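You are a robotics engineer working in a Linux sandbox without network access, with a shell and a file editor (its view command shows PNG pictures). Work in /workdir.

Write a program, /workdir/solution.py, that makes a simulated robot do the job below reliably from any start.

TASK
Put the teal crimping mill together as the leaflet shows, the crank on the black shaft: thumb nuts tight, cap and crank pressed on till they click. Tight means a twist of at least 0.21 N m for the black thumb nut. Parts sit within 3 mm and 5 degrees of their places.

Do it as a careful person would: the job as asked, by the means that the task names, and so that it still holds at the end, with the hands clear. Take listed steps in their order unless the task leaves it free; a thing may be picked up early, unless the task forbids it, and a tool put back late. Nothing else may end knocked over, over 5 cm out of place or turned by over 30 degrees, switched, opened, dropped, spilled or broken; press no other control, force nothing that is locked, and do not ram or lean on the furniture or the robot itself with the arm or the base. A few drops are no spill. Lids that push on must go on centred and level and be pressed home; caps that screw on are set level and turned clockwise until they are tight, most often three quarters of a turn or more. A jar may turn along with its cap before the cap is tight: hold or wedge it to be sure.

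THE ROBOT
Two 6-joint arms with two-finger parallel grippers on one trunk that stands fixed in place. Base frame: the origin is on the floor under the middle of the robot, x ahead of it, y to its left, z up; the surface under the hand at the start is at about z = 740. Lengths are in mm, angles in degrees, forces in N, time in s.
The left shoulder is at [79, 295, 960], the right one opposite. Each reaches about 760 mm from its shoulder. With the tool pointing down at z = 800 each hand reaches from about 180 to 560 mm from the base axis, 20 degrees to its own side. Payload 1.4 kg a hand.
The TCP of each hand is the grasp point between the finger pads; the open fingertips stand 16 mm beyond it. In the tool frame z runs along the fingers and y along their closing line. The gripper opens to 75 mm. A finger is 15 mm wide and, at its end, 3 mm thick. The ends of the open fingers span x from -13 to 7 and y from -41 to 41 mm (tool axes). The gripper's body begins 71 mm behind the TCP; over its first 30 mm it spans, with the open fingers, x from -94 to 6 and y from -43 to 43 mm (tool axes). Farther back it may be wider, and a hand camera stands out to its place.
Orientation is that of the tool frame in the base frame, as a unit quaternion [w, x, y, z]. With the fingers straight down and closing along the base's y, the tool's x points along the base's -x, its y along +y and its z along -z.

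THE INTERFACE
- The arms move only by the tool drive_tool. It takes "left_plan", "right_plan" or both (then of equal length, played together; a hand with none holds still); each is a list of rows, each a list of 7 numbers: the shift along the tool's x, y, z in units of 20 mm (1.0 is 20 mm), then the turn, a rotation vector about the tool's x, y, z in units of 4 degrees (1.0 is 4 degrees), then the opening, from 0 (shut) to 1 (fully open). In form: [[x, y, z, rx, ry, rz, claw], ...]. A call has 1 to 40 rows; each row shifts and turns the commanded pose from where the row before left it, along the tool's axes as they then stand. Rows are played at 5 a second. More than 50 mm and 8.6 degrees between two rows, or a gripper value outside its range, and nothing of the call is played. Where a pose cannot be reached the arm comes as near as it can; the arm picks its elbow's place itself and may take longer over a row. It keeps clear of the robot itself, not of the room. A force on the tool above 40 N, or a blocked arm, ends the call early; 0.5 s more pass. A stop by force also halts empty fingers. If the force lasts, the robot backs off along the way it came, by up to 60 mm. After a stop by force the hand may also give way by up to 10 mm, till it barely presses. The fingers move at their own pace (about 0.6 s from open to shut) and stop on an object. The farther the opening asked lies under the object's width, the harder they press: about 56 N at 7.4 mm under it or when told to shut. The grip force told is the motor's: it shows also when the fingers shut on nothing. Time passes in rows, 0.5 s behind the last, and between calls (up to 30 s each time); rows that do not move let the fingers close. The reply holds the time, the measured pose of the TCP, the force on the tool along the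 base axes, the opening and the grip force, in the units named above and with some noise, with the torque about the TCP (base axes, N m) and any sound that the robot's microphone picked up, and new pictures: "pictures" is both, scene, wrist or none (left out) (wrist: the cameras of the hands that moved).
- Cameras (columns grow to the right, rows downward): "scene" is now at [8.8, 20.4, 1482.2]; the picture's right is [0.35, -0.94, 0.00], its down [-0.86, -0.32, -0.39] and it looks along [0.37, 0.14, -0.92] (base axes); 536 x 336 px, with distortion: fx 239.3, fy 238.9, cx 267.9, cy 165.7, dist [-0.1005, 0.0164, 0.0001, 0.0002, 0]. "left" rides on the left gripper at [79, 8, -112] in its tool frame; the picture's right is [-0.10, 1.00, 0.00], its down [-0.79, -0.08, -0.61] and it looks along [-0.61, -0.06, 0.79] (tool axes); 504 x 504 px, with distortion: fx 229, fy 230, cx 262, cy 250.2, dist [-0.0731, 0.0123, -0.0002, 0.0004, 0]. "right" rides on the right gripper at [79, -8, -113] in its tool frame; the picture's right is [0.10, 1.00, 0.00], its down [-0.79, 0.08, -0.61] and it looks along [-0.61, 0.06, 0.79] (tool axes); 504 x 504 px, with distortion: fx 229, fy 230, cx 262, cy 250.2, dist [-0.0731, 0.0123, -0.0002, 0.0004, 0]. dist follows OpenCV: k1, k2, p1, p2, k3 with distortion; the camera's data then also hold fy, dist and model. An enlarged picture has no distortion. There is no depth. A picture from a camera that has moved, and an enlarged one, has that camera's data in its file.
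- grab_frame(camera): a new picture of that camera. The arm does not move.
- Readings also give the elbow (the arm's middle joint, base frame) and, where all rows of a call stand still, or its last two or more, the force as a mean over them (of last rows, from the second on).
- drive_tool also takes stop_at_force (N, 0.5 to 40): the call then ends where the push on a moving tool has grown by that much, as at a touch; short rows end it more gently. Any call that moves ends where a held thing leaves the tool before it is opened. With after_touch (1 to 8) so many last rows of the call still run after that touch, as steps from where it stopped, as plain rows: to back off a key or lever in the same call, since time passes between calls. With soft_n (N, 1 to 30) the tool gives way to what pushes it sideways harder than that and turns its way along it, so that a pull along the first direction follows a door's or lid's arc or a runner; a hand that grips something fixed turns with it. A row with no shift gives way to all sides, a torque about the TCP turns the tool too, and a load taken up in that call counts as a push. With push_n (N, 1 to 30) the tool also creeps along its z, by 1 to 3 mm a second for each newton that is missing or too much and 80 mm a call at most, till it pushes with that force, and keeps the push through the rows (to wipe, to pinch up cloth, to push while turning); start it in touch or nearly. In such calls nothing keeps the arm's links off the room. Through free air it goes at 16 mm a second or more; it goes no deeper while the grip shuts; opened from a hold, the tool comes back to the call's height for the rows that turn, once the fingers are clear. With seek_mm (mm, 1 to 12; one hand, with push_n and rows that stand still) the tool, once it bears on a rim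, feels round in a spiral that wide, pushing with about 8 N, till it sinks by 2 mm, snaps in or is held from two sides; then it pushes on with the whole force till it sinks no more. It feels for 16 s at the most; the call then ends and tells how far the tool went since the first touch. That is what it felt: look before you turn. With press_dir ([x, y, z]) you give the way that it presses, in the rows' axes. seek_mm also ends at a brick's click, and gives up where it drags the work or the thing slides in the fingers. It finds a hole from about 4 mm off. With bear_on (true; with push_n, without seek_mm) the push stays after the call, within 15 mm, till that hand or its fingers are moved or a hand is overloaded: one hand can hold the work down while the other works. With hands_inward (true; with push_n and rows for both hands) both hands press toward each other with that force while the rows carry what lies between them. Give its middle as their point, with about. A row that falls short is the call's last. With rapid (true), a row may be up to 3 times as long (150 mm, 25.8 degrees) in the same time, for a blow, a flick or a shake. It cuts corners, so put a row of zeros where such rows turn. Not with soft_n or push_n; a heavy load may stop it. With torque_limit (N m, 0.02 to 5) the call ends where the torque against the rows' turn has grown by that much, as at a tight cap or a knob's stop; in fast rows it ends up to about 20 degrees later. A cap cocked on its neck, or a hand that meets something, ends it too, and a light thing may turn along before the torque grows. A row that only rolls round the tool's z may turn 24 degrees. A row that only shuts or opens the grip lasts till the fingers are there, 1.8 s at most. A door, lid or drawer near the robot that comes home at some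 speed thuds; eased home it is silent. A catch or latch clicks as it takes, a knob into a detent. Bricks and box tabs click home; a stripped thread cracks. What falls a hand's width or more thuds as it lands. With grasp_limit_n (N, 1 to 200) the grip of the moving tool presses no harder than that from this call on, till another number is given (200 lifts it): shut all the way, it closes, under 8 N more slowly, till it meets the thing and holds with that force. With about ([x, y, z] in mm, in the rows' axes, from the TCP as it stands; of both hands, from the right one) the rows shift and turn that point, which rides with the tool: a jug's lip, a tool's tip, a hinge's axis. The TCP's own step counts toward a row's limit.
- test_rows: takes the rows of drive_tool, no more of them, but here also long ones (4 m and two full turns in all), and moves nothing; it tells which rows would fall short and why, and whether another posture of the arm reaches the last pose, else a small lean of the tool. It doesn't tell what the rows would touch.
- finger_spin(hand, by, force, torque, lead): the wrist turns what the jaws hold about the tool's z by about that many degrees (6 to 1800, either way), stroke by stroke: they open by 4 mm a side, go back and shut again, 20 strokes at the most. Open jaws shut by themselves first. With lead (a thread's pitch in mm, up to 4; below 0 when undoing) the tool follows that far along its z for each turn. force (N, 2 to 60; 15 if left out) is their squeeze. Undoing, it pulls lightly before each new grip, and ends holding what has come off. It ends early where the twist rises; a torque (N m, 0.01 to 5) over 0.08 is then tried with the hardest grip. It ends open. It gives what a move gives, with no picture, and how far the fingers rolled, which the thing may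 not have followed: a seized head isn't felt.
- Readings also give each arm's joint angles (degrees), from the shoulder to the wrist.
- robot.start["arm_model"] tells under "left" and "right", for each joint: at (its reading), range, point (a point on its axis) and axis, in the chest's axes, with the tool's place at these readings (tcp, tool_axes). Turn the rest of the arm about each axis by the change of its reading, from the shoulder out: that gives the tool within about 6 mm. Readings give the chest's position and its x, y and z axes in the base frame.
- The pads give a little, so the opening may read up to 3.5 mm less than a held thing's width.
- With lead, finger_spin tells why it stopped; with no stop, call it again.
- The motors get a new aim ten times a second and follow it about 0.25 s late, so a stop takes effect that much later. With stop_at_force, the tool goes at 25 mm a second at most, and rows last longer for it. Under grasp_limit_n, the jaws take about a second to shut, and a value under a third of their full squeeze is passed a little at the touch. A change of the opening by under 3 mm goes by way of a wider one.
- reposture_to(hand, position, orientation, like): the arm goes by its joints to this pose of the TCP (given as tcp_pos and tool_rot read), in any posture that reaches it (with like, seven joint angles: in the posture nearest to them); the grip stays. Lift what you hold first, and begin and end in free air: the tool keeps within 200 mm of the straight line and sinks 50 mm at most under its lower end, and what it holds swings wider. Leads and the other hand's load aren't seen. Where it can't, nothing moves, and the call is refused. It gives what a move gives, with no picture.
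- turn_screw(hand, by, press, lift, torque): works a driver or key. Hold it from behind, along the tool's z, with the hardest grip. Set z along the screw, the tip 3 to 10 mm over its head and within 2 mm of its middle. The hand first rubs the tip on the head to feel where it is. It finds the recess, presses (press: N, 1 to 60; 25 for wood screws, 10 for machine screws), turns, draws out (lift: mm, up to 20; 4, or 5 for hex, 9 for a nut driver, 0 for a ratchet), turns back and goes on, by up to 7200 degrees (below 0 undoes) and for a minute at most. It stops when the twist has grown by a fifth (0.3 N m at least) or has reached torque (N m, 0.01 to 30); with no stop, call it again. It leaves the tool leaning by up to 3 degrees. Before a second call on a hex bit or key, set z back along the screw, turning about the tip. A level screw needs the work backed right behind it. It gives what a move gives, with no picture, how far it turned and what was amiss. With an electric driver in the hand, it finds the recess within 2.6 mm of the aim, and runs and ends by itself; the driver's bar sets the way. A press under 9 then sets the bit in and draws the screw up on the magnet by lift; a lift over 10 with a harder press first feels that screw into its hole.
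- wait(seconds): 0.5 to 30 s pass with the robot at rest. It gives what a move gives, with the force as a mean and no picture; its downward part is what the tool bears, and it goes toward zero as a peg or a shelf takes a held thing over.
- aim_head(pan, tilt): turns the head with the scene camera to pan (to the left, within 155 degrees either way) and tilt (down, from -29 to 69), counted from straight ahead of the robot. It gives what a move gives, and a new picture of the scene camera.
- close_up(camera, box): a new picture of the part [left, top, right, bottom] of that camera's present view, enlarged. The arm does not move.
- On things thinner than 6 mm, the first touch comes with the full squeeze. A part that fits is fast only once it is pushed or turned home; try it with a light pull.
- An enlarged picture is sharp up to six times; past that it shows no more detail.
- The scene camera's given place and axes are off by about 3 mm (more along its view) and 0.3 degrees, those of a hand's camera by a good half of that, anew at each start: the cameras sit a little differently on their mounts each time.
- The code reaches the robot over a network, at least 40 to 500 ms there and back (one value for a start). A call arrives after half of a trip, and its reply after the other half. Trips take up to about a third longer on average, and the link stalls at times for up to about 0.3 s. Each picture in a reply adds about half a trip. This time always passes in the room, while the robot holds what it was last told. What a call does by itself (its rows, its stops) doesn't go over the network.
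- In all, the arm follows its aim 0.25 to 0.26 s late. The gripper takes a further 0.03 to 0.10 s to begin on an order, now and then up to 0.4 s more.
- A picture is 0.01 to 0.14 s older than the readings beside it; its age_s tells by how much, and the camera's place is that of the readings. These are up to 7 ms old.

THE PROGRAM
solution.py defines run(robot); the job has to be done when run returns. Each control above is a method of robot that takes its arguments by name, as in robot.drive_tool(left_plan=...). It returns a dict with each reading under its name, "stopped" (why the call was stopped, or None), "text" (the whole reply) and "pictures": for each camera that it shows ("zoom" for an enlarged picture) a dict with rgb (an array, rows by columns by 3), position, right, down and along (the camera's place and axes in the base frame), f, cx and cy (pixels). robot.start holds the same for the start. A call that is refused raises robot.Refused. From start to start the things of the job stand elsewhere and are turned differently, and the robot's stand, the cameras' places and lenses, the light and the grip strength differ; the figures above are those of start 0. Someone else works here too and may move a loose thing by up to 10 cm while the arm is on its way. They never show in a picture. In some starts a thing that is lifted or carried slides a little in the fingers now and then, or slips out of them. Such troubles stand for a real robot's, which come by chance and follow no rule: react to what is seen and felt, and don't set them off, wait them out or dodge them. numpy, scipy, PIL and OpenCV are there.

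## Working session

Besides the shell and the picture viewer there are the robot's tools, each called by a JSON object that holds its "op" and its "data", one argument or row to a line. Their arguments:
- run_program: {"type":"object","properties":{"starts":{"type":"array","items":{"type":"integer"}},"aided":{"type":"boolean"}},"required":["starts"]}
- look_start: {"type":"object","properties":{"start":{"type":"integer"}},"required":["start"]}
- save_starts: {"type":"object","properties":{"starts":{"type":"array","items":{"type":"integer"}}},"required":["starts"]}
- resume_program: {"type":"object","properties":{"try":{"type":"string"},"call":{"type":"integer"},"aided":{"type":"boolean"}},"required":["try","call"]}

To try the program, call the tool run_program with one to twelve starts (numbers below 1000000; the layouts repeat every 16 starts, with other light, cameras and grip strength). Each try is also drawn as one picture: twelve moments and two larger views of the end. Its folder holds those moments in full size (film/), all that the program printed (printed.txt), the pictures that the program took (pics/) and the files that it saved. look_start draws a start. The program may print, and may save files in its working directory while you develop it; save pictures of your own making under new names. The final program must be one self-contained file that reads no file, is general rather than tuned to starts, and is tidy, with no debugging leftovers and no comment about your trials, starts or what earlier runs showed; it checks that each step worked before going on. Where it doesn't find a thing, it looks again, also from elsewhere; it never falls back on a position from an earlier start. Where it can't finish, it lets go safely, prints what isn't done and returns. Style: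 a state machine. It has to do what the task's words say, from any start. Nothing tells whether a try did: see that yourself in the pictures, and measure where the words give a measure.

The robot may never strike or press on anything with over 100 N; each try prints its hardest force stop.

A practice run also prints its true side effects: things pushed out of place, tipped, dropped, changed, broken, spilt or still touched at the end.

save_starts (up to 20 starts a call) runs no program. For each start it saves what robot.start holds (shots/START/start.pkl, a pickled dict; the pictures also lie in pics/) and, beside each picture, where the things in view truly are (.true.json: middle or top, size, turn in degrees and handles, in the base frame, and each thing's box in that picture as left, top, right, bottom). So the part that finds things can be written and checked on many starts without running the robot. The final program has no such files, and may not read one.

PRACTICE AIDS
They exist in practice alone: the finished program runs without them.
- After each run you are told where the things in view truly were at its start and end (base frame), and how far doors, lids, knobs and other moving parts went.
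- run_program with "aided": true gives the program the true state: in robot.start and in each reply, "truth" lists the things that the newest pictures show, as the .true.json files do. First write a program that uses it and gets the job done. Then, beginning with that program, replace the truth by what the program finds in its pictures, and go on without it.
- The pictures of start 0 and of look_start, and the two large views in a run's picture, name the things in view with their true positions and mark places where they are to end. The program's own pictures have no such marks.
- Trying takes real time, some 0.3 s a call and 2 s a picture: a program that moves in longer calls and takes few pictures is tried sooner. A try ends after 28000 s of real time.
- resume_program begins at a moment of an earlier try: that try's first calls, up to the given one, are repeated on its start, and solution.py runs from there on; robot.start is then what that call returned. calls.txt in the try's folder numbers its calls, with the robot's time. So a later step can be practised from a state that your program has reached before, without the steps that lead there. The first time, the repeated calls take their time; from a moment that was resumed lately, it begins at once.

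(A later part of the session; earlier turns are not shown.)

{"op": "run_program", "data": {
  "starts": [132,134,135,136,137,138,139,140,141,142,143,144],
  "aided": false
}}

```text
start 132: the program ran to its end; ended at 1527 s after 771 calls; force stops 0; side effects: none; picture: runs/041_start132/film.png
truly, at the start (base frame, mm): brass bush middle [263.0, 20.0, 749.0], turned -176.0 degrees; silver shafted roller middle [355.0, -73.0, 754.0], turned 3.0 degrees; nylon gear middle [457.0, -165.0, 748.0], turned -80.0 degrees; brass bush middle [308.0, -23.0, 749.0], turned -25.0 degrees; black shafted roller middle [535.0, 270.0, 808.0], turned -96.0 degrees; nylon gear middle [300.0, -134.0, 748.0], turned 145.0 degrees; bridge bar middle [488.0, -277.0, 762.0], turned -87.0 degrees; black thumb nut middle [392.0, 199.0, 748.0], turned 70.0 degrees; black thumb nut middle [513.0, -59.0, 748.0], turned -1.0 degrees; red shaft cap middle [349.0, 34.0, 746.0], turned -51.0 degrees; red crank middle [258.0, -244.0, 749.0], turned -46.0 degrees; parts board middle [461.0, -278.0, 752.0], turned -87.0 degrees; large petal middle [304.0, -460.0, 767.0], turned 0.0 degrees; large petal middle [434.0, -460.0, 767.0], turned 0.0 degrees; roller block middle [531.0, 236.0, 753.0], turned -96.0 degrees; pink crepe daisy middle [413.0, 410.0, 781.0], turned -90.0 degrees
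truly, at the end (base frame, mm): brass bush middle [428.0, -24.0, 757.0], turned -68.0 degrees; silver shafted roller middle [428.0, 5.0, 804.0], turned 134.0 degrees; nylon gear middle [429.0, -24.0, 843.0], turned -54.0 degrees; black shafted roller middle [428.0, -24.0, 808.0], turned -167.0 degrees; nylon gear middle [429.0, 4.0, 843.0], turned 145.0 degrees; bridge bar middle [429.0, -10.0, 831.0], turned 90.0 degrees; black thumb nut middle [428.0, 54.0, 843.0], turned -16.0 degrees; black thumb nut middle [428.0, -74.0, 843.0], turned -116.0 degrees; red shaft cap middle [428.0, 5.0, 858.0], turned 17.0 degrees; red crank middle [428.0, -46.0, 877.0], turned -90.0 degrees; large petal middle [304.0, -530.0, 767.0], turned 0.0 degrees; large petal middle [304.0, -460.0, 767.0], turned 0.0 degrees; large petal middle [304.0, -600.0, 767.0], turned 0.0 degrees; name plate middle [298.0, 465.0, 769.0], turned -90.0 degrees; petal drying bar middle [273.0, -565.0, 750.0], turned -90.0 degrees; slotted block middle [298.0, 465.0, 749.0], turned -90.0 degrees
Trouble: the thumb nut is not where it seemed to be.
Trouble: the right hand was stopped: stopped in row 1 (right hand): the held thing left the tool; the commanded pose is now the measured one.
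The mill is put together.

start 134: the program ran to its end; ended at 1427 s after 741 calls; force stops 0; side effects: none; picture: runs/041_start134/film.png
truly, at the start (base frame, mm): brass bush middle [300.0, 289.0, 749.0], turned 157.0 degrees; silver shafted roller middle [250.0, 111.0, 754.0], turned 111.0 degrees; nylon gear middle [274.0, -46.0, 748.0], turned 4.0 degrees; brass bush middle [188.0, 243.0, 749.0], turned -119.0 degrees; black shafted roller middle [376.0, 232.0, 808.0], turned -83.0 degrees; nylon gear middle [211.0, -269.0, 748.0], turned -134.0 degrees; bridge bar middle [450.0, -290.0, 762.0], turned -51.0 degrees; black thumb nut middle [512.0, -41.0, 748.0], turned 1.0 degrees; black thumb nut middle [307.0, 11.0, 748.0], turned -146.0 degrees; red shaft cap middle [489.0, 46.0, 746.0], turned 51.0 degrees; red crank middle [261.0, -143.0, 749.0], turned 81.0 degrees; large petal middle [254.0, -510.0, 767.0], turned 0.0 degrees; large petal middle [254.0, -580.0, 767.0], turned 0.0 degrees; large petal middle [384.0, -510.0, 767.0], turned 0.0 degrees; large petal middle [384.0, -580.0, 767.0], turned 0.0 degrees; large petal middle [254.0, -650.0, 767.0], turned 0.0 degrees
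truly, at the end (base frame, mm): silver shafted roller middle [378.0, -45.0, 804.0], turned 92.0 degrees; nylon gear middle [378.0, -45.0, 843.0], turned 124.0 degrees; brass bush middle [378.0, -75.0, 757.0], turned 86.0 degrees; black shafted roller middle [378.0, -75.0, 808.0], turned -138.0 degrees; nylon gear middle [378.0, -75.0, 843.0], turned 167.0 degrees; bridge bar middle [377.0, -60.0, 831.0], turned 90.0 degrees; black thumb nut middle [378.0, -124.0, 843.0], turned 42.0 degrees; black thumb nut middle [378.0, 4.0, 843.0], turned -23.0 degrees; red shaft cap middle [378.0, -45.0, 858.0], turned -136.0 degrees; red crank middle [378.0, -97.0, 877.0], turned -89.0 degrees; large petal middle [254.0, -510.0, 767.0], turned 0.0 degrees; large petal middle [254.0, -580.0, 767.0], turned 0.0 degrees; large petal middle [254.0, -650.0, 767.0], turned 0.0 degrees; dry foam block middle [253.0, 635.0, 766.0], turned -88.0 degrees; name plate middle [248.0, 415.0, 769.0], turned -90.0 degrees; petal drying bar middle [223.0, -615.0, 750.0], turned -90.0 degrees
Trouble: the brass bush is not where it seemed to be.
Trouble: the right hand was stopped: out of reach.
The mill is put together.

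start 135: the program ran to its end; ended at 1667 s after 853 calls; force stops 0; side effects: none; picture: runs/041_start135/film.png
truly, at the start (base frame, mm): brass bush middle [460.0, 100.0, 749.0], turned 116.0 degrees; silver shafted roller middle [267.0, 37.0, 754.0], turned -170.0 degrees; nylon gear middle [509.0, -62.0, 748.0], turned -54.0 degrees; brass bush middle [249.0, 198.0, 749.0], turned -69.0 degrees; black shafted roller middle [410.0, 241.0, 808.0], turned -68.0 degrees; nylon gear middle [306.0, -205.0, 748.0], turned -17.0 degrees; bridge bar middle [477.0, -234.0, 762.0], turned -81.0 degrees; black thumb nut middle [206.0, -7.0, 748.0], turned 47.0 degrees; black thumb nut middle [447.0, -51.0, 748.0], turned -40.0 degrees; red shaft cap middle [332.0, -121.0, 746.0], turned -114.0 degrees; red crank middle [249.0, -85.0, 749.0], turned 48.0 degrees; large petal middle [254.0, -460.0, 767.0], turned 0.0 degrees; large petal middle [254.0, -530.0, 767.0], turned 0.0 degrees; large petal middle [384.0, -460.0, 767.0], turned 0.0 degrees; large petal middle [254.0, -600.0, 767.0], turned 0.0 degrees; large petal middle [384.0, -530.0, 767.0], turned 0.0 degrees
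truly, at the end (base frame, mm): silver shafted roller middle [378.0, 5.0, 804.0], turned 116.0 degrees; nylon gear middle [379.0, -26.0, 843.0], turned -155.0 degrees; brass bush middle [378.0, -25.0, 757.0], turned 15.0 degrees; black shafted roller middle [378.0, -25.0, 808.0], turned -110.0 degrees; nylon gear middle [378.0, 5.0, 843.0], turned -22.0 degrees; bridge bar middle [379.0, -10.0, 831.0], turned 90.0 degrees; black thumb nut middle [378.0, -74.0, 843.0], turned -96.0 degrees; black thumb nut middle [378.0, 54.0, 843.0], turned -33.0 degrees; red shaft cap middle [378.0, 5.0, 858.0], turned 107.0 degrees; red crank middle [378.0, -47.0, 877.0], turned -91.0 degrees; large petal middle [254.0, -530.0, 767.0], turned 0.0 degrees; large petal middle [254.0, -460.0, 767.0], turned 0.0 degrees; large petal middle [254.0, -600.0, 767.0], turned 0.0 degrees; name plate middle [248.0, 465.0, 769.0], turned -90.0 degrees; petal drying bar middle [223.0, -565.0, 750.0], turned -90.0 degrees; slotted block middle [248.0, 465.0, 749.0], turned -90.0 degrees
Trouble: the left hand was stopped: stopped in row 12 (left hand): the held thing left the tool; the commanded pose is now the measured one.
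Trouble: the thumb nut is not seen in the fingers.
Trouble: something holds up the left hand.
The mill is put together.

start 136: the program ran to its end; ended at 1466 s after 710 calls; force stops 0; side effects: none; picture: runs/041_start136/film.png
truly, at the start (base frame, mm): brass bush middle [360.0, 224.0, 749.0], turned 68.0 degrees; silver shafted roller middle [289.0, 77.0, 754.0], turned -98.0 degrees; nylon gear middle [338.0, -145.0, 748.0], turned -33.0 degrees; brass bush middle [527.0, 40.0, 749.0], turned -86.0 degrees; black shafted roller middle [458.0, 245.0, 808.0], turned -90.0 degrees; nylon gear middle [381.0, 111.0, 748.0], turned 4.0 degrees; bridge bar middle [514.0, -217.0, 762.0], turned -87.0 degrees; black thumb nut middle [543.0, 200.0, 748.0], turned -122.0 degrees; black thumb nut middle [488.0, 314.0, 748.0], turned 121.0 degrees; red shaft cap middle [249.0, 152.0, 746.0], turned 170.0 degrees; red crank middle [306.0, -41.0, 749.0], turned -26.0 degrees; name plate middle [298.0, 465.0, 769.0], turned -90.0 degrees; slotted block middle [298.0, 465.0, 749.0], turned -90.0 degrees; pink crepe daisy middle [413.0, 410.0, 781.0], turned -90.0 degrees; dry foam block middle [303.0, 685.0, 766.0], turned -88.0 degrees; white crepe daisy middle [488.0, 490.0, 781.0], turned -90.0 degrees
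truly, at the end (base frame, mm): silver shafted roller middle [428.0, 5.0, 804.0], turned 60.0 degrees; nylon gear middle [428.0, 5.0, 843.0], turned -30.0 degrees; black shafted roller middle [428.0, -26.0, 808.0], turned -10.0 degrees; nylon gear middle [428.0, -25.0, 843.0], turned -25.0 degrees; bridge bar middle [429.0, -10.0, 831.0], turned -90.0 degrees; black thumb nut middle [428.0, -74.0, 843.0], turned -156.0 degrees; black thumb nut middle [428.0, 54.0, 843.0], turned 94.0 degrees; red shaft cap middle [428.0, 5.0, 858.0], turned -85.0 degrees; red crank middle [428.0, -47.0, 877.0], turned -90.0 degrees; large petal middle [304.0, -530.0, 767.0], turned 0.0 degrees; large petal middle [304.0, -600.0, 767.0], turned 0.0 degrees; large petal middle [304.0, -460.0, 767.0], turned 0.0 degrees; name plate middle [298.0, 465.0, 769.0], turned -90.0 degrees; petal drying bar middle [273.0, -565.0, 750.0], turned -90.0 degrees; slotted block middle [298.0, 465.0, 749.0], turned -90.0 degrees; large petal middle [304.0, -670.0, 767.0], turned 0.0 degrees
The mill is put together.

start 137: the program ran to its end; ended at 1289 s after 739 calls; force stops 0; side effects: none; picture: runs/041_start137/film.png
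truly, at the start (base frame, mm): brass bush middle [387.0, 283.0, 749.0], turned -75.0 degrees; silver shafted roller middle [479.0, 9.0, 754.0], turned -158.0 degrees; nylon gear middle [231.0, -308.0, 748.0], turned -12.0 degrees; brass bush middle [231.0, 231.0, 749.0], turned 62.0 degrees; black shafted roller middle [381.0, 178.0, 808.0], turned -96.0 degrees; nylon gear middle [247.0, -153.0, 748.0], turned 47.0 degrees; bridge bar middle [443.0, -308.0, 762.0], turned -87.0 degrees; black thumb nut middle [538.0, 129.0, 748.0], turned -159.0 degrees; black thumb nut middle [228.0, 131.0, 748.0], turned 85.0 degrees; red shaft cap middle [484.0, -155.0, 746.0], turned -122.0 degrees; red crank middle [459.0, -73.0, 749.0], turned 10.0 degrees; roller block middle [377.0, 144.0, 753.0], turned -96.0 degrees; parts board middle [416.0, -309.0, 752.0], turned -87.0 degrees; pink crepe daisy middle [363.0, 360.0, 781.0], turned -90.0 degrees; white crepe daisy middle [438.0, 360.0, 781.0], turned -90.0 degrees; name plate middle [248.0, 415.0, 769.0], turned -90.0 degrees
truly, at the end (base frame, mm): brass bush middle [378.0, -46.0, 757.0], turned -147.0 degrees; silver shafted roller middle [378.0, -46.0, 804.0], turned 123.0 degrees; nylon gear middle [378.0, -75.0, 843.0], turned 106.0 degrees; brass bush middle [378.0, -75.0, 757.0], turned -45.0 degrees; black shafted roller middle [378.0, -75.0, 808.0], turned -101.0 degrees; nylon gear middle [378.0, -45.0, 843.0], turned 145.0 degrees; bridge bar middle [379.0, -60.0, 831.0], turned 90.0 degrees; black thumb nut middle [378.0, -124.0, 843.0], turned 126.0 degrees; black thumb nut middle [378.0, 4.0, 843.0], turned 166.0 degrees; red shaft cap middle [378.0, -46.0, 858.0], turned -70.0 degrees; red crank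 middle [378.0, -97.0, 877.0], turned -91.0 degrees; large petal middle [254.0, -510.0, 767.0], turned 0.0 degrees; large petal middle [254.0, -580.0, 767.0], turned 0.0 degrees; large petal middle [254.0, -650.0, 767.0], turned 0.0 degrees; name plate middle [248.0, 415.0, 769.0], turned -90.0 degrees; dry foam block middle [253.0, 635.0, 766.0], turned -88.0 degrees
Trouble: the left hand was stopped: stopped in row 13 (left hand): the held thing left the tool; the commanded pose is now the measured one.
Trouble: the thumb nut is not where it seemed to be.
The mill is put together.

start 138: the program ran to its end; ended at 1361 s after 667 calls; force stops 0; side effects: none; picture: runs/041_start138/film.png
truly, at the start (base frame, mm): brass bush middle [590.0, 104.0, 749.0], turned -170.0 degrees; silver shafted roller middle [379.0, 258.0, 754.0], turned 12.0 degrees; nylon gear middle [448.0, -191.0, 748.0], turned 101.0 degrees; brass bush middle [331.0, 3.0, 749.0], turned -96.0 degrees; black shafted roller middle [519.0, 291.0, 808.0], turned -90.0 degrees; nylon gear middle [410.0, -301.0, 748.0], turned -26.0 degrees; bridge bar middle [565.0, -243.0, 762.0], turned -92.0 degrees; black thumb nut middle [355.0, 47.0, 748.0], turned 19.0 degrees; black thumb nut middle [586.0, -107.0, 748.0], turned -180.0 degrees; red shaft cap middle [283.0, 85.0, 746.0], turned 14.0 degrees; red crank middle [382.0, -60.0, 749.0], turned -105.0 degrees; large petal middle [354.0, -460.0, 767.0], turned 0.0 degrees; parts board middle [538.0, -242.0, 752.0], turned -92.0 degrees; roller block middle [519.0, 256.0, 753.0], turned -90.0 degrees; large petal middle [484.0, -460.0, 767.0], turned 0.0 degrees; large petal middle [354.0, -530.0, 767.0], turned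 0.0 degrees
truly, at the end (base frame, mm): silver shafted roller middle [478.0, 5.0, 804.0], turned 98.0 degrees; nylon gear middle [478.0, 6.0, 843.0], turned 159.0 degrees; black shafted roller middle [478.0, -25.0, 808.0], turned -35.0 degrees; nylon gear middle [478.0, -25.0, 843.0], turned -1.0 degrees; bridge bar middle [478.0, -9.0, 831.0], turned -90.0 degrees; black thumb nut middle [478.0, 54.0, 843.0], turned 11.0 degrees; black thumb nut middle [478.0, -74.0, 843.0], turned 130.0 degrees; red shaft cap middle [478.0, 5.0, 858.0], turned 70.0 degrees; red crank middle [479.0, -46.0, 877.0], turned -89.0 degrees; large petal middle [354.0, -530.0, 767.0], turned 0.0 degrees; large petal middle [354.0, -600.0, 767.0], turned 0.0 degrees; large petal middle [354.0, -460.0, 767.0], turned 0.0 degrees; petal drying bar middle [323.0, -565.0, 750.0], turned -90.0 degrees; name plate middle [348.0, 465.0, 769.0], turned -90.0 degrees; slotted block middle [348.0, 465.0, 749.0], turned -90.0 degrees; large petal middle [354.0, -670.0, 767.0], turned 0.0 degrees
The mill is put together.

start 139: the program ran to its end; ended at 1389 s after 679 calls; force stops 0; side effects: none; picture: runs/041_start139/film.png
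truly, at the start (base frame, mm): brass bush middle [586.0, 352.0, 749.0], turned -72.0 degrees; silver shafted roller middle [362.0, -49.0, 754.0], turned -1.0 degrees; nylon gear middle [307.0, 136.0, 748.0], turned 79.0 degrees; brass bush middle [318.0, 85.0, 749.0], turned 36.0 degrees; black shafted roller middle [406.0, 277.0, 808.0], turned -60.0 degrees; nylon gear middle [274.0, -107.0, 748.0], turned 160.0 degrees; bridge bar middle [431.0, -222.0, 762.0], turned -87.0 degrees; black thumb nut middle [551.0, 293.0, 748.0], turned 1.0 degrees; black thumb nut middle [307.0, -55.0, 748.0], turned -164.0 degrees; red shaft cap middle [554.0, 33.0, 746.0], turned 19.0 degrees; red crank middle [532.0, -36.0, 749.0], turned -128.0 degrees; name plate middle [298.0, 515.0, 769.0], turned -90.0 degrees; slotted block middle [298.0, 515.0, 749.0], turned -90.0 degrees; pink crepe daisy middle [413.0, 460.0, 781.0], turned -90.0 degrees; stem block middle [448.0, 500.0, 757.0], turned -90.0 degrees; white crepe daisy middle [488.0, 460.0, 781.0], turned -90.0 degrees
truly, at the end (base frame, mm): brass bush middle [428.0, 26.0, 757.0], turned -78.0 degrees; silver shafted roller middle [428.0, 55.0, 804.0], turned 69.0 degrees; nylon gear middle [427.0, 56.0, 843.0], turned 73.0 degrees; brass bush middle [428.0, 55.0, 757.0], turned -158.0 degrees; black shafted roller middle [428.0, 26.0, 808.0], turned 86.0 degrees; nylon gear middle [428.0, 26.0, 843.0], turned -52.0 degrees; bridge bar middle [428.0, 40.0, 831.0], turned 90.0 degrees; black thumb nut middle [428.0, -24.0, 843.0], turned 106.0 degrees; black thumb nut middle [428.0, 104.0, 843.0], turned -32.0 degrees; red shaft cap middle [428.0, 55.0, 858.0], turned -8.0 degrees; red crank middle [429.0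, 4.0, 877.0], turned -88.0 degrees; name plate middle [298.0, 515.0, 769.0], turned -90.0 degrees; large petal middle [304.0, -550.0, 767.0], turned 0.0 degrees; large petal middle [304.0, -480.0, 767.0], turned 0.0 degrees; large petal middle [304.0, -620.0, 767.0], turned 0.0 degrees; petal drying bar middle [273.0, -515.0, 750.0], turned -90.0 degrees
The mill is put together.

start 140: the program ran to its end; ended at 1266 s after 689 calls; force stops 0; side effects: none; picture: runs/041_start140/film.png
truly, at the start (base frame, mm): brass bush middle [271.0, 88.0, 749.0], turned -55.0 degrees; silver shafted roller middle [499.0, 65.0, 754.0], turned -142.0 degrees; nylon gear middle [220.0, 60.0, 748.0], turned 150.0 degrees; brass bush middle [206.0, 284.0, 749.0], turned 112.0 degrees; black shafted roller middle [467.0, 279.0, 808.0], turned -84.0 degrees; nylon gear middle [217.0, -39.0, 748.0], turned 88.0 degrees; bridge bar middle [422.0, -164.0, 762.0], turned -82.0 degrees; black thumb nut middle [323.0, 314.0, 748.0], turned 166.0 degrees; black thumb nut middle [285.0, -86.0, 748.0], turned 12.0 degrees; red shaft cap middle [343.0, 170.0, 746.0], turned -171.0 degrees; red crank middle [277.0, -190.0, 749.0], turned -119.0 degrees; parts board middle [396.0, -168.0, 752.0], turned -82.0 degrees; roller block middle [471.0, 244.0, 753.0], turned -84.0 degrees; large petal middle [254.0, -410.0, 767.0], turned 0.0 degrees; large petal middle [384.0, -410.0, 767.0], turned 0.0 degrees; pink crepe daisy middle [363.0, 460.0, 781.0], turned -90.0 degrees
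truly, at the end (base frame, mm): brass bush middle [378.0, 55.0, 757.0], turned -136.0 degrees; silver shafted roller middle [378.0, 55.0, 804.0], turned 120.0 degrees; nylon gear middle [378.0, 55.0, 843.0], turned -121.0 degrees; brass bush middle [378.0, 25.0, 757.0], turned 163.0 degrees; black shafted roller middle [378.0, 25.0, 808.0], turned -30.0 degrees; nylon gear middle [378.0, 25.0, 843.0], turned 47.0 degrees; bridge bar middle [378.0, 41.0, 831.0], turned -90.0 degrees; black thumb nut middle [378.0, -24.0, 843.0], turned 152.0 degrees; black thumb nut middle [378.0, 104.0, 843.0], turned 98.0 degrees; red shaft cap middle [378.0, 55.0, 858.0], turned 104.0 degrees; red crank middle [379.0, 4.0, 877.0], turned -88.0 degrees; large petal middle [254.0, -550.0, 767.0], turned 0.0 degrees; large petal middle [254.0, -480.0, 767.0], turned 0.0 degrees; name plate middle [248.0, 515.0, 769.0], turned -90.0 degrees; large petal middle [254.0, -620.0, 767.0], turned 0.0 degrees; petal drying bar middle [223.0, -515.0, 750.0], turned -90.0 degrees
Trouble: the fingers missed the gear.
The mill is put together.

start 141: the program ran to its end; ended at 1266 s after 676 calls; force stops 0; side effects: none; picture: runs/041_start141/film.png
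truly, at the start (base frame, mm): brass bush middle [357.0, -69.0, 749.0], turned -144.0 degrees; silver shafted roller middle [555.0, -37.0, 757.0], turned -96.0 degrees; nylon gear middle [464.0, 54.0, 748.0], turned -158.0 degrees; brass bush middle [384.0, -24.0, 749.0], turned -135.0 degrees; black shafted roller middle [560.0, 147.0, 808.0], turned -107.0 degrees; nylon gear middle [366.0, -232.0, 748.0], turned -67.0 degrees; bridge bar middle [479.0, -349.0, 762.0], turned -81.0 degrees; black thumb nut middle [357.0, -122.0, 748.0], turned 8.0 degrees; black thumb nut middle [575.0, -202.0, 748.0], turned -33.0 degrees; red crank middle [386.0, -382.0, 753.0], turned -98.0 degrees; parts board middle [452.0, -353.0, 752.0], turned -81.0 degrees; pink crepe daisy middle [463.0, 310.0, 781.0], turned -90.0 degrees; roller block middle [550.0, 114.0, 753.0], turned -107.0 degrees; name plate middle [348.0, 365.0, 769.0], turned -90.0 degrees; large petal middle [354.0, -560.0, 767.0], turned 0.0 degrees; slotted block middle [348.0, 365.0, 749.0], turned -90.0 degrees
truly, at the end (base frame, mm): brass bush middle [478.0, -95.0, 757.0], turned 125.0 degrees; silver shafted roller middle [478.0, -95.0, 804.0], turned 118.0 degrees; nylon gear middle [478.0, -125.0, 843.0], turned -141.0 degrees; brass bush middle [478.0, -125.0, 757.0], turned -147.0 degrees; black shafted roller middle [478.0, -125.0, 808.0], turned -49.0 degrees; nylon gear middle [478.0, -95.0, 843.0], turned -82.0 degrees; bridge bar middle [478.0, -110.0, 831.0], turned 90.0 degrees; black thumb nut middle [478.0, -46.0, 843.0], turned -177.0 degrees; black thumb nut middle [478.0, -174.0, 843.0], turned -75.0 degrees; red shaft cap middle [478.0, -95.0, 858.0], turned 53.0 degrees;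 red crank middle [478.0, -147.0, 877.0], turned -90.0 degrees; large petal middle [354.0, -560.0, 767.0], turned 0.0 degrees; dry foam block middle [353.0, 585.0, 766.0], turned -88.0 degrees; large petal middle [354.0, -630.0, 767.0], turned 0.0 degrees; petal drying bar middle [323.0, -665.0, 750.0], turned -90.0 degrees; name plate middle [348.0, 365.0, 769.0], turned -90.0 degrees
The mill is put together.

start 142: the program ran to its end; ended at 1449 s after 708 calls; force stops 0; side effects: none; picture: runs/041_start142/film.png
truly, at the start (base frame, mm): brass bush middle [390.0, 258.0, 749.0], turned 87.0 degrees; silver shafted roller middle [253.0, 135.0, 754.0], turned -98.0 degrees; nylon gear middle [434.0, 41.0, 748.0], turned 114.0 degrees; brass bush middle [281.0, 57.0, 749.0], turned -150.0 degrees; black shafted roller middle [440.0, 184.0, 808.0], turned -108.0 degrees; nylon gear middle [316.0, -188.0, 748.0], turned 133.0 degrees; bridge bar middle [470.0, -309.0, 762.0], turned -87.0 degrees; black thumb nut middle [594.0, 221.0, 748.0], turned -163.0 degrees; black thumb nut middle [266.0, -284.0, 748.0], turned 29.0 degrees; red shaft cap middle [284.0, -85.0, 746.0], turned 76.0 degrees; red crank middle [497.0, -12.0, 749.0], turned 81.0 degrees; name plate middle [248.0, 415.0, 769.0], turned -90.0 degrees; pink crepe daisy middle [363.0, 360.0, 781.0], turned -90.0 degrees; slotted block middle [248.0, 415.0, 749.0], turned -90.0 degrees; white crepe daisy middle [438.0, 440.0, 781.0], turned -90.0 degrees; white crepe daisy middle [438.0, 360.0, 781.0], turned -90.0 degrees
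truly, at the end (base frame, mm): silver shafted roller middle [378.0, -45.0, 804.0], turned 102.0 degrees; nylon gear middle [378.0, -76.0, 843.0], turned 133.0 degrees; brass bush middle [378.0, -45.0, 757.0], turned 170.0 degrees; black shafted roller middle [378.0, -75.0, 808.0], turned -158.0 degrees; nylon gear middle [378.0, -46.0, 843.0], turned 25.0 degrees; bridge bar middle [378.0, -60.0, 831.0], turned 90.0 degrees; black thumb nut middle [378.0, -124.0, 843.0], turned 103.0 degrees; black thumb nut middle [378.0, 4.0, 843.0], turned 53.0 degrees; red shaft cap middle [378.0, -45.0, 858.0], turned 127.0 degrees; red crank middle [378.0, -97.0, 877.0], turned -89.0 degrees; large petal middle [254.0, -510.0, 767.0], turned 0.0 degrees; large petal middle [254.0, -580.0, 767.0], turned 0.0 degrees; large petal middle [254.0, -650.0, 767.0], turned 0.0 degrees; name plate middle [248.0, 415.0, 769.0], turned -90.0 degrees; dry foam block middle [253.0, 635.0, 766.0], turned -88.0 degrees; petal drying bar middle [223.0, -615.0, 750.0], turned -90.0 degrees
The mill is put together.

start 143: the program ran to its end; ended at 1246 s after 699 calls; force stops 0; side effects: none; picture: runs/041_start143/film.png
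truly, at the start (base frame, mm): brass bush middle [265.0, 316.0, 749.0], turned 118.0 degrees; silver shafted roller middle [549.0, 30.0, 754.0], turned -97.0 degrees; nylon gear middle [255.0, 27.0, 748.0], turned -23.0 degrees; brass bush middle [504.0, -27.0, 749.0], turned -12.0 degrees; black shafted roller middle [488.0, 279.0, 808.0], turned -94.0 degrees; nylon gear middle [513.0, -116.0, 748.0], turned 10.0 degrees; bridge bar middle [443.0, -283.0, 762.0], turned -89.0 degrees; black thumb nut middle [403.0, 171.0, 748.0], turned 65.0 degrees; black thumb nut middle [523.0, 116.0, 748.0], turned -19.0 degrees; red shaft cap middle [543.0, -188.0, 746.0], turned 158.0 degrees; red crank middle [394.0, -295.0, 757.0], turned -76.0 degrees; parts board middle [416.0, -284.0, 752.0], turned -89.0 degrees; roller block middle [486.0, 244.0, 753.0], turned -94.0 degrees; pink crepe daisy middle [413.0, 410.0, 781.0], turned -90.0 degrees; large petal middle [304.0, -460.0, 767.0], turned 0.0 degrees; white crepe daisy middle [488.0, 410.0, 781.0], turned -90.0 degrees
truly, at the end (base frame, mm): silver shafted roller middle [428.0, 5.0, 804.0], turned 110.0 degrees; nylon gear middle [428.0, 5.0, 843.0], turned 86.0 degrees; brass bush middle [428.0, -26.0, 757.0], turned 64.0 degrees; black shafted roller middle [428.0, -26.0, 808.0], turned -32.0 degrees; nylon gear middle [428.0, -25.0, 843.0], turned 21.0 degrees; bridge bar middle [428.0, -10.0, 831.0], turned 90.0 degrees; black thumb nut middle [428.0, 54.0, 843.0], turned 32.0 degrees; black thumb nut middle [428.0, -74.0, 843.0], turned -34.0 degrees; red shaft cap middle [428.0, 5.0, 858.0], turned -102.0 degrees; red crank middle [428.0, -47.0, 877.0], turned -90.0 degrees; large petal middle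 [304.0, -530.0, 767.0], turned 0.0 degrees; large petal middle [304.0, -600.0, 767.0], turned 0.0 degrees; name plate middle [298.0, 465.0, 769.0], turned -90.0 degrees; large petal middle [304.0, -460.0, 767.0], turned 0.0 degrees; petal drying bar middle [273.0, -565.0, 750.0], turned -90.0 degrees; slotted block middle [298.0, 465.0, 749.0], turned -90.0 degrees
Trouble: the silver shafted roller is not seen in the fingers.
The mill is put together.

start 144: the program ran to its end; ended at 1391 s after 726 calls; force stops 0; side effects: none; picture: runs/041_start144/film.png
truly, at the start (base frame, mm): brass bush middle [267.0, 141.0, 749.0], turned -162.0 degrees; silver shafted roller middle [496.0, 193.0, 754.0], turned -16.0 degrees; nylon gear middle [205.0, -10.0, 748.0], turned -87.0 degrees; brass bush middle [459.0, 68.0, 749.0], turned -110.0 degrees; black shafted roller middle [397.0, 342.0, 808.0], turned -91.0 degrees; nylon gear middle [499.0, 6.0, 748.0], turned -119.0 degrees; bridge bar middle [323.0, -151.0, 762.0], turned -118.0 degrees; black thumb nut middle [324.0, 348.0, 748.0], turned -80.0 degrees; black thumb nut middle [297.0, 82.0, 748.0], turned -90.0 degrees; red shaft cap middle [326.0, 158.0, 746.0], turned -87.0 degrees; red crank middle [255.0, -190.0, 756.0], turned 128.0 degrees; pink crepe daisy middle [363.0, 460.0, 781.0], turned -90.0 degrees; name plate middle [248.0, 515.0, 769.0], turned -90.0 degrees; slotted block middle [248.0, 515.0, 749.0], turned -90.0 degrees; parts board middle [299.0, -139.0, 752.0], turned -118.0 degrees; white crepe daisy middle [438.0, 460.0, 781.0], turned -90.0 degrees
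truly, at the end (base frame, mm): silver shafted roller middle [378.0, 55.0, 804.0], turned 69.0 degrees; nylon gear middle [378.0, 25.0, 843.0], turned 67.0 degrees; black shafted roller middle [378.0, 24.0, 808.0], turned -11.0 degrees; nylon gear middle [378.0, 55.0, 843.0], turned -36.0 degrees; bridge bar middle [378.0, 40.0, 831.0], turned -90.0 degrees; black thumb nut middle [378.0, -24.0, 843.0], turned 147.0 degrees; black thumb nut middle [378.0, 104.0, 843.0], turned 9.0 degrees; red shaft cap middle [378.0, 55.0, 858.0], turned 117.0 degrees; red crank middle [378.0, 3.0, 877.0], turned -90.0 degrees; large petal middle [254.0, -550.0, 767.0], turned 0.0 degrees; large petal middle [254.0, -480.0, 767.0], turned 0.0 degrees; large petal middle [254.0, -620.0, 767.0], turned 0.0 degrees; name plate middle [248.0, 515.0, 769.0], turned -90.0 degrees; petal drying bar middle [223.0, -515.0, 750.0], turned -90.0 degrees; large petal middle [254.0, -410.0, 767.0], turned 0.0 degrees; slotted block middle [248.0, 515.0, 749.0], turned -90.0 degrees
The mill is put together.
```

```bash
cd /workdir; wc -l solution.py; grep -nE "truth|pickle|open\(|say\(|imwrite|\.save\(" solution.py | head; ls -la solution.py; ls runs | tail -15; ls runs/041_start132
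```

```text
2284 solution.py
-rw-r--r-- 1 agent agent 115682 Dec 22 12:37 solution.py
040_start125
040_start126
040_start127
041_start132
041_start134
041_start135
041_start136
041_start137
041_start138
041_start139
041_start140
041_start141
041_start142
041_start143
041_start144
calls.txt
film
film.png
pics
printed.txt
solution.py
```

```bash
cd /workdir; for d in runs/041_start*; do echo "== $d"; cat $d/printed.txt; done
```

```text
== runs/041_start132
Trouble: the thumb nut is not where it seemed to be.
Trouble: the right hand was stopped: stopped in row 1 (right hand): the held thing left the tool; the commanded pose is now the measured one.
The mill is put together.
== runs/041_start134
Trouble: the brass bush is not where it seemed to be.
Trouble: the right hand was stopped: out of reach.
The mill is put together.
== runs/041_start135
Trouble: the left hand was stopped: stopped in row 12 (left hand): the held thing left the tool; the commanded pose is now the measured one.
Trouble: the thumb nut is not seen in the fingers.
Trouble: something holds up the left hand.
The mill is put together.
== runs/041_start136
The mill is put together.
== runs/041_start137
Trouble: the left hand was stopped: stopped in row 13 (left hand): the held thing left the tool; the commanded pose is now the measured one.
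Trouble: the thumb nut is not where it seemed to be.
The mill is put together.
== runs/041_start138
The mill is put together.
== runs/041_start139
The mill is put together.
== runs/041_start140
Trouble: the fingers missed the gear.
The mill is put together.
== runs/041_start141
The mill is put together.
== runs/041_start142
The mill is put together.
== runs/041_start143
Trouble: the silver shafted roller is not seen in the fingers.
The mill is put together.
== runs/041_start144
The mill is put together.
```

View /workdir/runs/041_start135/film.png

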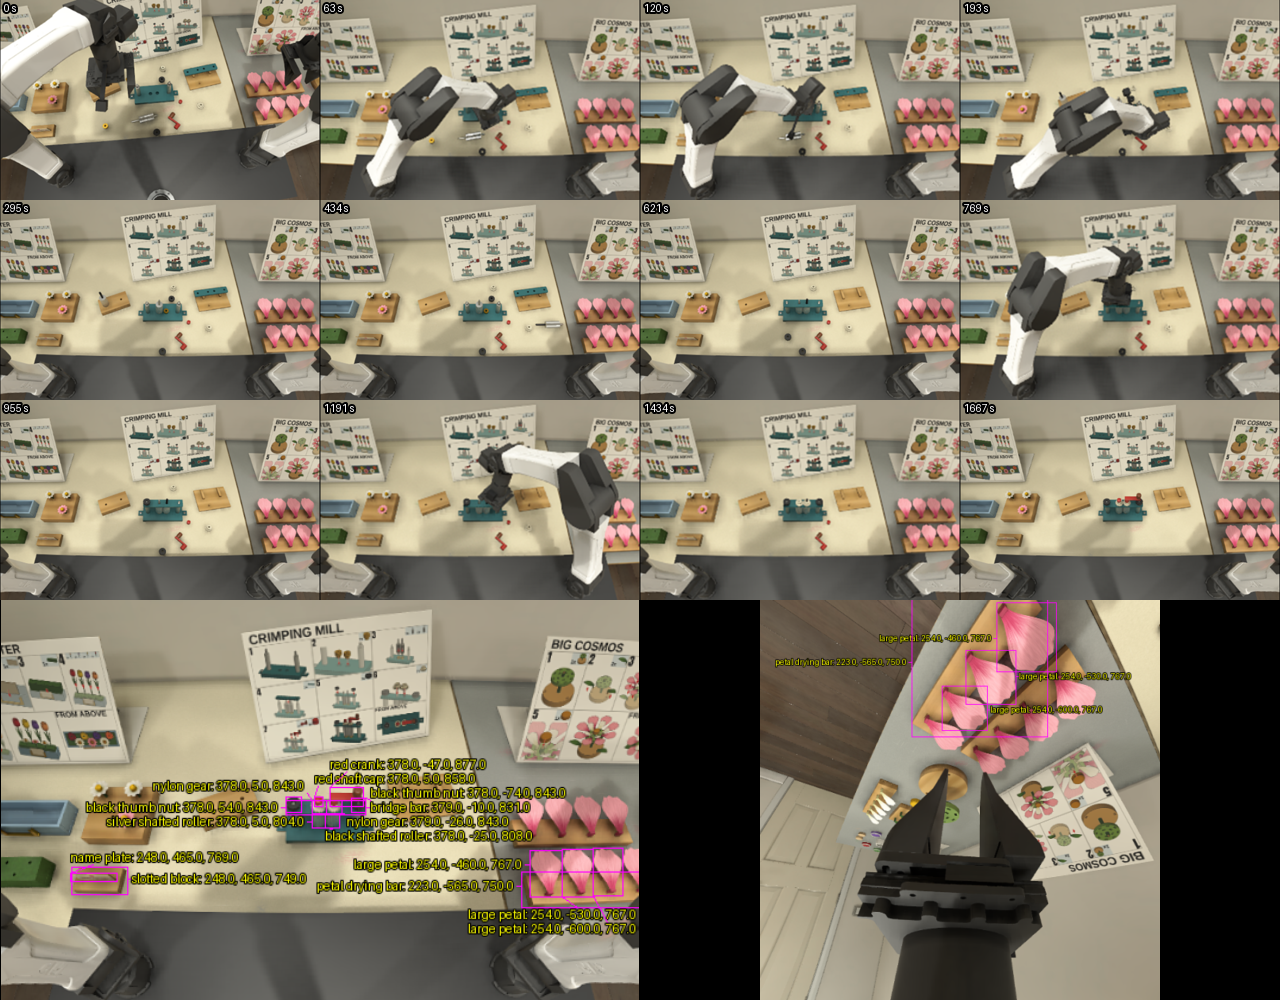

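View /workdir/runs/041_start132/film.png

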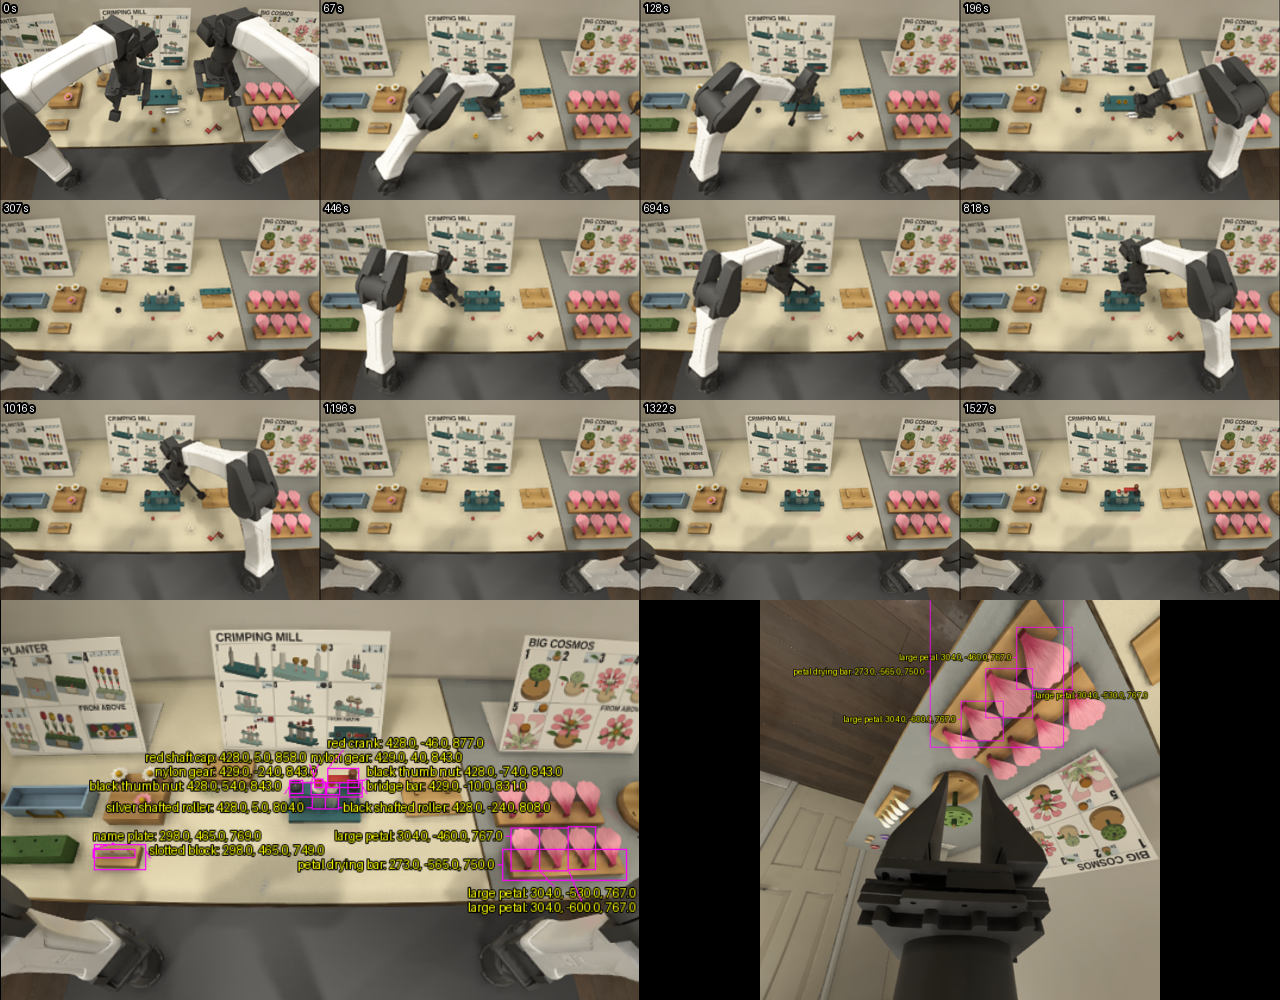

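```bash
cd /workdir; for d in runs/041_start*; do cmp -s solution.py $d/solution.py && s=same || s=DIFF; echo "$d $s calls=$(wc -l < $d/calls.txt) clicks=$(grep -ci click $d/calls.txt)"; done; tail -5 runs/041_start135/calls.txt; ls runs/041_start135/film
```

```text
runs/041_start132 same calls=771 clicks=0
runs/041_start134 same calls=741 clicks=0
runs/041_start135 same calls=853 clicks=0
runs/041_start136 same calls=710 clicks=0
runs/041_start137 same calls=739 clicks=0
runs/041_start138 same calls=667 clicks=0
runs/041_start139 same calls=679 clicks=0
runs/041_start140 same calls=689 clicks=0
runs/041_start141 same calls=676 clicks=0
runs/041_start142 same calls=708 clicks=0
runs/041_start143 same calls=699 clicks=0
runs/041_start144 same calls=726 clicks=0
849 1655.7 s drive_tool
850 1655.9 s grab_frame
851 1656.3 s close_up
852 1666.1 s drive_tool
853 1667.0 s drive_tool
00_0s.png
01_63s.png
02_120s.png
03_193s.png
04_295s.png
05_434s.png
06_621s.png
07_769s.png
08_955s.png
09_1191s.png
10_1434s.png
11_1667s.png
```

```bash
cd /workdir; grep -nE -i "click|TIGHT|is put together" solution.py
```

```text
937:    def clicked(self):
938:        return "snap" in self.heard or "click" in self.heard
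1376:    A rough grasp only serves to take the part out of a tight place.
1791:        roomy, tight = (Reach(self.room, self.arms, part, [kind.squared(part.pose)], ways, gape)
1794:        first = np.minimum(roomy.cost[0], tight.cost[0] + 2) + dislike
1809:        source, gape = (roomy, APPROACH) if roomy.cost[0, i, j] <= tight.cost[0, i, j] + 2 else (tight, NARROW)
2115:        """Press straight down, harder and harder, until there is a click or the hand slides off."""
2117:        while force < most and not self.link.clicked:
2124:        self.secured = self.link.clicked
2167:                return self.tighten
2175:    def tighten(self):
2258:        print("The mill is put together.")
```

```bash
cd /workdir; sed -n 2105,2284p solution.py
```

```text
            return self.press
        return self.swing if kind is CRANK and abs(self.crank_error()) > 3 else self.finish

    def revisit(self):
        """Look at the seat from another side."""
        if not self.reach_over(from_above((0, 0, self.step.kind.points[:, 2].max() + 6), 30, 15)):
            raise Trouble("no hand gets a view of the seat")
        return self.inspect

    def push_home(self, arm, most):
        """Press straight down, harder and harder, until there is a click or the hand slides off."""
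        force, first = 0, arm.pose
        while force < most and not self.link.clicked:
            force += 3
            arm.line(*[arm.pose] * 3, force=-force * UP)
            if np.linalg.norm(difference(arm.pose, first)[:3]) > 8 + 0.3 * force:
                break
        for share in (0.6, 0.3, 0):
            arm.line(*[arm.pose] * 3, force=-share * force * UP)
        self.secured = self.link.clicked
        self.pressed = self.pressed or force >= most > 0

    def press(self):
        kind = self.step.kind
        top = 23 if kind is CRANK else kind.points[:, 2].max()
        self.troubles += 0.5
        if not self.reach_over(from_above((0, 0, top + 4), -LOOSE, TIP)):
            raise Trouble(f"no hand has room to press the {kind.name}")
        self.close_in()
        arm = self.move.arm
        arm.line(shift(z=-7) @ arm.pose, pace=1.5, force=0 * UP)
        self.push_home(arm, 33 if self.step.rest else 9)
        self.back_off(arm)
        return self.inspect

    def grip_to_turn(self, ways, degrees):
        """Close in on the mounted part for a stroke as long as there is room for; gives the tool's poses along it."""
        for share in (1, 0.75, 0.5, 0.25):
            if self.reach_over(ways, np.linspace(0, share * degrees, 2 + int(abs(share * degrees) / 20))):
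                self.close_in()
                spins = np.linspace(0, share * degrees, 2 + int(abs(share * degrees) / 7.5))
                return [self.move.part.pose @ turn(z=spin) @ self.move.way.pose for spin in spins]
        raise Trouble(f"no hand has room to turn the {self.step.kind.name}")

    def grip_mounted(self, force):
        arm = self.move.arm
        arm.set_opening(0, grasp_limit_n=force)
        if abs(arm.width - self.move.way.width + 1) > 4:
            raise Trouble(f"the fingers missed the {self.step.kind.name}")

    def screw(self):
        part, self.secured = self.move.part, False
        self.troubles += 0.5
        arc = self.grip_to_turn(from_above((0, 0, 9), 28, 9, 4), -160)
        arm, drags = self.move.arm, []
        stroke = np.linalg.norm(difference(arc[-1], arc[0])[3:])
        for _ in range(int(2900 / stroke)):
            self.grip_mounted(20)
            lower = shift(z=max(self.seat[2, 3] - part.pose[2, 3], -stroke / 288))
            push = 2.0 * (part.pose[2, 3] - self.seat[2, 3] > 6)
            if not arm.line(*arc[1:], force=-push * UP, torque_limit=0.12):
                self.drag = np.median(drags) if len(drags) > 2 else self.drag
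                return self.tighten
            drags.append(arm.value("moment")[2])
            arm.set_opening(self.move.way.width + LOOSE)
            part.pose, arc = lower @ part.pose, [lower @ pose for pose in arc]
            arm.line(*arc[-2::-1])
        self.back_off(arm)
        return self.inspect

    def tighten(self):
        """Turn on in small steps with a hard grip until the twist exceeds the wrist's own drag by enough."""
        arm, way = self.move.arm, self.move.way
        arm.set_opening(way.width + LOOSE)
        start = self.move.part.pose
        now = rotvec(inverse(start) @ arm.pose @ inverse(way.pose))[2]
        arm.line(start @ turn(z=now) @ way.pose)
        now, twists = now + 45 * (now < -100), [0]
        arm.settle(start @ turn(z=now) @ way.pose, tries=3)
        self.grip_mounted(200)
        while not self.secured and len(twists) < 24:
            goal = start @ turn(z=now - 2 * len(twists)) @ way.pose
            arm.line(goal, goal, force=0 * UP)
            twists.append(arm.value("moment")[2] - max(self.drag, 0.05))
            self.secured = np.mean(twists[-2:]) > TWIST
        arm.line(arm.pose, force=0 * UP)
        arm.set_opening(way.width + LOOSE)
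        self.back_off(arm)
        return self.inspect

    def crank_error(self):
        """The turn that makes the crank point at the right post, as in the leaflet."""
        return wrap(heading(self.seat[:2, 0]) - 90 - heading(self.move.part.pose[:2, 0]))

    def swing(self):
        self.troubles += 0.5
        arc = self.grip_to_turn(from_above((44, 0, 40), 18, 9), self.crank_error())
        arm, move = self.move.arm, self.move
        self.grip_mounted(20)
        arm.line(*arc[1:], arc[-1], pace=4, force=0 * UP)
        arm.set_opening(move.way.width + LOOSE)
        move.part.pose = arc[-1] @ inverse(move.way.pose)
        self.back_off(arm)
        return self.inspect

    def finish(self):
        part = self.move.part
        part.pose = part.pose if part.kind is CRANK else self.seat
        self.done.append((self.todo.pop(0), part))
        self.move, self.troubles, self.room.shunned, self.mirages = None, 0, [], []
        return self.survey if self.todo else self.leave

    # ---- states: trouble and the end

    def recover(self):
        """Get the hand clear, then go on from what is known about the part."""
        move = self.move
        if move is None:
            return self.survey if self.todo else self.leave
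        arm, part = move.arm, move.part
        self.link.call("wait", seconds=0.5)
        arm.take_reading()
        arm.load = np.zeros(3)
        self.room.shunned.append((arm.name, arm.pose, 1 + self.troubles / 2))
        if arm.part:
            part.pose = arm.pose @ arm.grip
            near = move.final and np.linalg.norm(part.pose[:2, 3] - self.seat[:2, 3]) < 12
            if arm.width > 2.5:
                return self.set_aside(near * (self.seat[2, 3] + self.step.slide + 14 - part.pose[2, 3]))
            arm.part, part.mounted, part.pose = None, near, shift(z=self.step.rest) @ move.target if near else None
        if arm.opening == 0:
            arm.open_to(arm.width + LOOSE)
        if self.room.gap(apply(arm.pose, hand_points(arm.width)), []).min() < 15:
            self.back_off(arm)
        if part.mounted:
            return self.revisit
        part.doubt_pose()
        self.move = None
        return self.survey

    def set_aside(self, rise):
        """Lift the held part clear and find a place on the bench for it, so that it can be taken anew."""
        move, arm = self.move, self.move.arm
        if rise > 0:
            arm.line(shift(z=rise) @ arm.pose, pace=3, force=0 * UP)
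        aside = self.best_move(move.part, move)
        if not np.isfinite(aside.cost):
            return self.carry if move.final else self.put_down
        self.move = aside
        return self.put_down

    def leave(self):
        self.park()
        print("The mill is put together.")

    def give_up(self):
        """Put down what is held, take the hands away and tell what is left."""
        for state in (self.recover, self.park):
            try:
                if state() == self.put_down:
                    self.put_down()
            except Trouble as trouble:
                print(f"While letting go: {trouble}.")
        print("Not done:", ", ".join(step.name for step in self.todo) or "parking the hands")

    def run(self, state=None):
        state = state or self.start
        while state:
            try:
                state = state()
            except Trouble as trouble:
                print(f"Trouble: {trouble}.")
                self.troubles += 1
                state = self.recover
            if state and self.troubles > PATIENCE:
                return self.give_up()


def run(robot):
    Job(robot).run()
```

```bash
cd /workdir; sed -n 2070,2107p solution.py; grep -n "^TWIST" solution.py
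```

```text
        return False

    def insert(self):
        arm, rim = self.move.arm, self.step.slide
        self.link.heard, self.pressed = "", False
        for aside in np.array(PROBES):
            if self.step.kind is BUSH:
                self.hook_in(aside)
            else:
                self.hover(rim + 2.5, aside)
            if self.sink(aside):
                return self.release
            rim = min(self.offset()[2], self.step.slide)
            arm.line(shift(z=5) @ arm.pose, pace=2, force=0 * UP)
        raise Trouble(f"the {arm.part.kind.name} does not go into its place")

    def release(self):
        move, arm = self.move, self.move.arm
        if self.step.kind in (CAP, CRANK):
            self.push_home(arm, 18 if np.linalg.norm(arm.grip[:3, 3]) < 25 else 0)
        arm.line(arm.pose, arm.pose, force=0 * UP)
        move.part.mounted = True
        self.let_go(shift(z=0 if self.secured else self.step.rest) @ move.target, RELEASE)
        return self.screw if self.step.kind is NUT else self.inspect

    # ---- states: making a part fast

    def inspect(self):
        """Measure how the part sits, and tell what it still needs."""
        self.check_mounted()
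        kind, pose = self.step.kind, self.move.part.pose
        down = pose[2, 3] - self.seat[2, 3] < 2
        if kind is NUT:
            return self.finish if down and self.secured else self.screw
        if not (self.secured or down and (self.pressed or not self.step.rest)):
            return self.press
        return self.swing if kind is CRANK and abs(self.crank_error()) > 3 else self.finish

1513:TWIST, DETOUR, PATIENCE = 0.38, 4.0, 10
```

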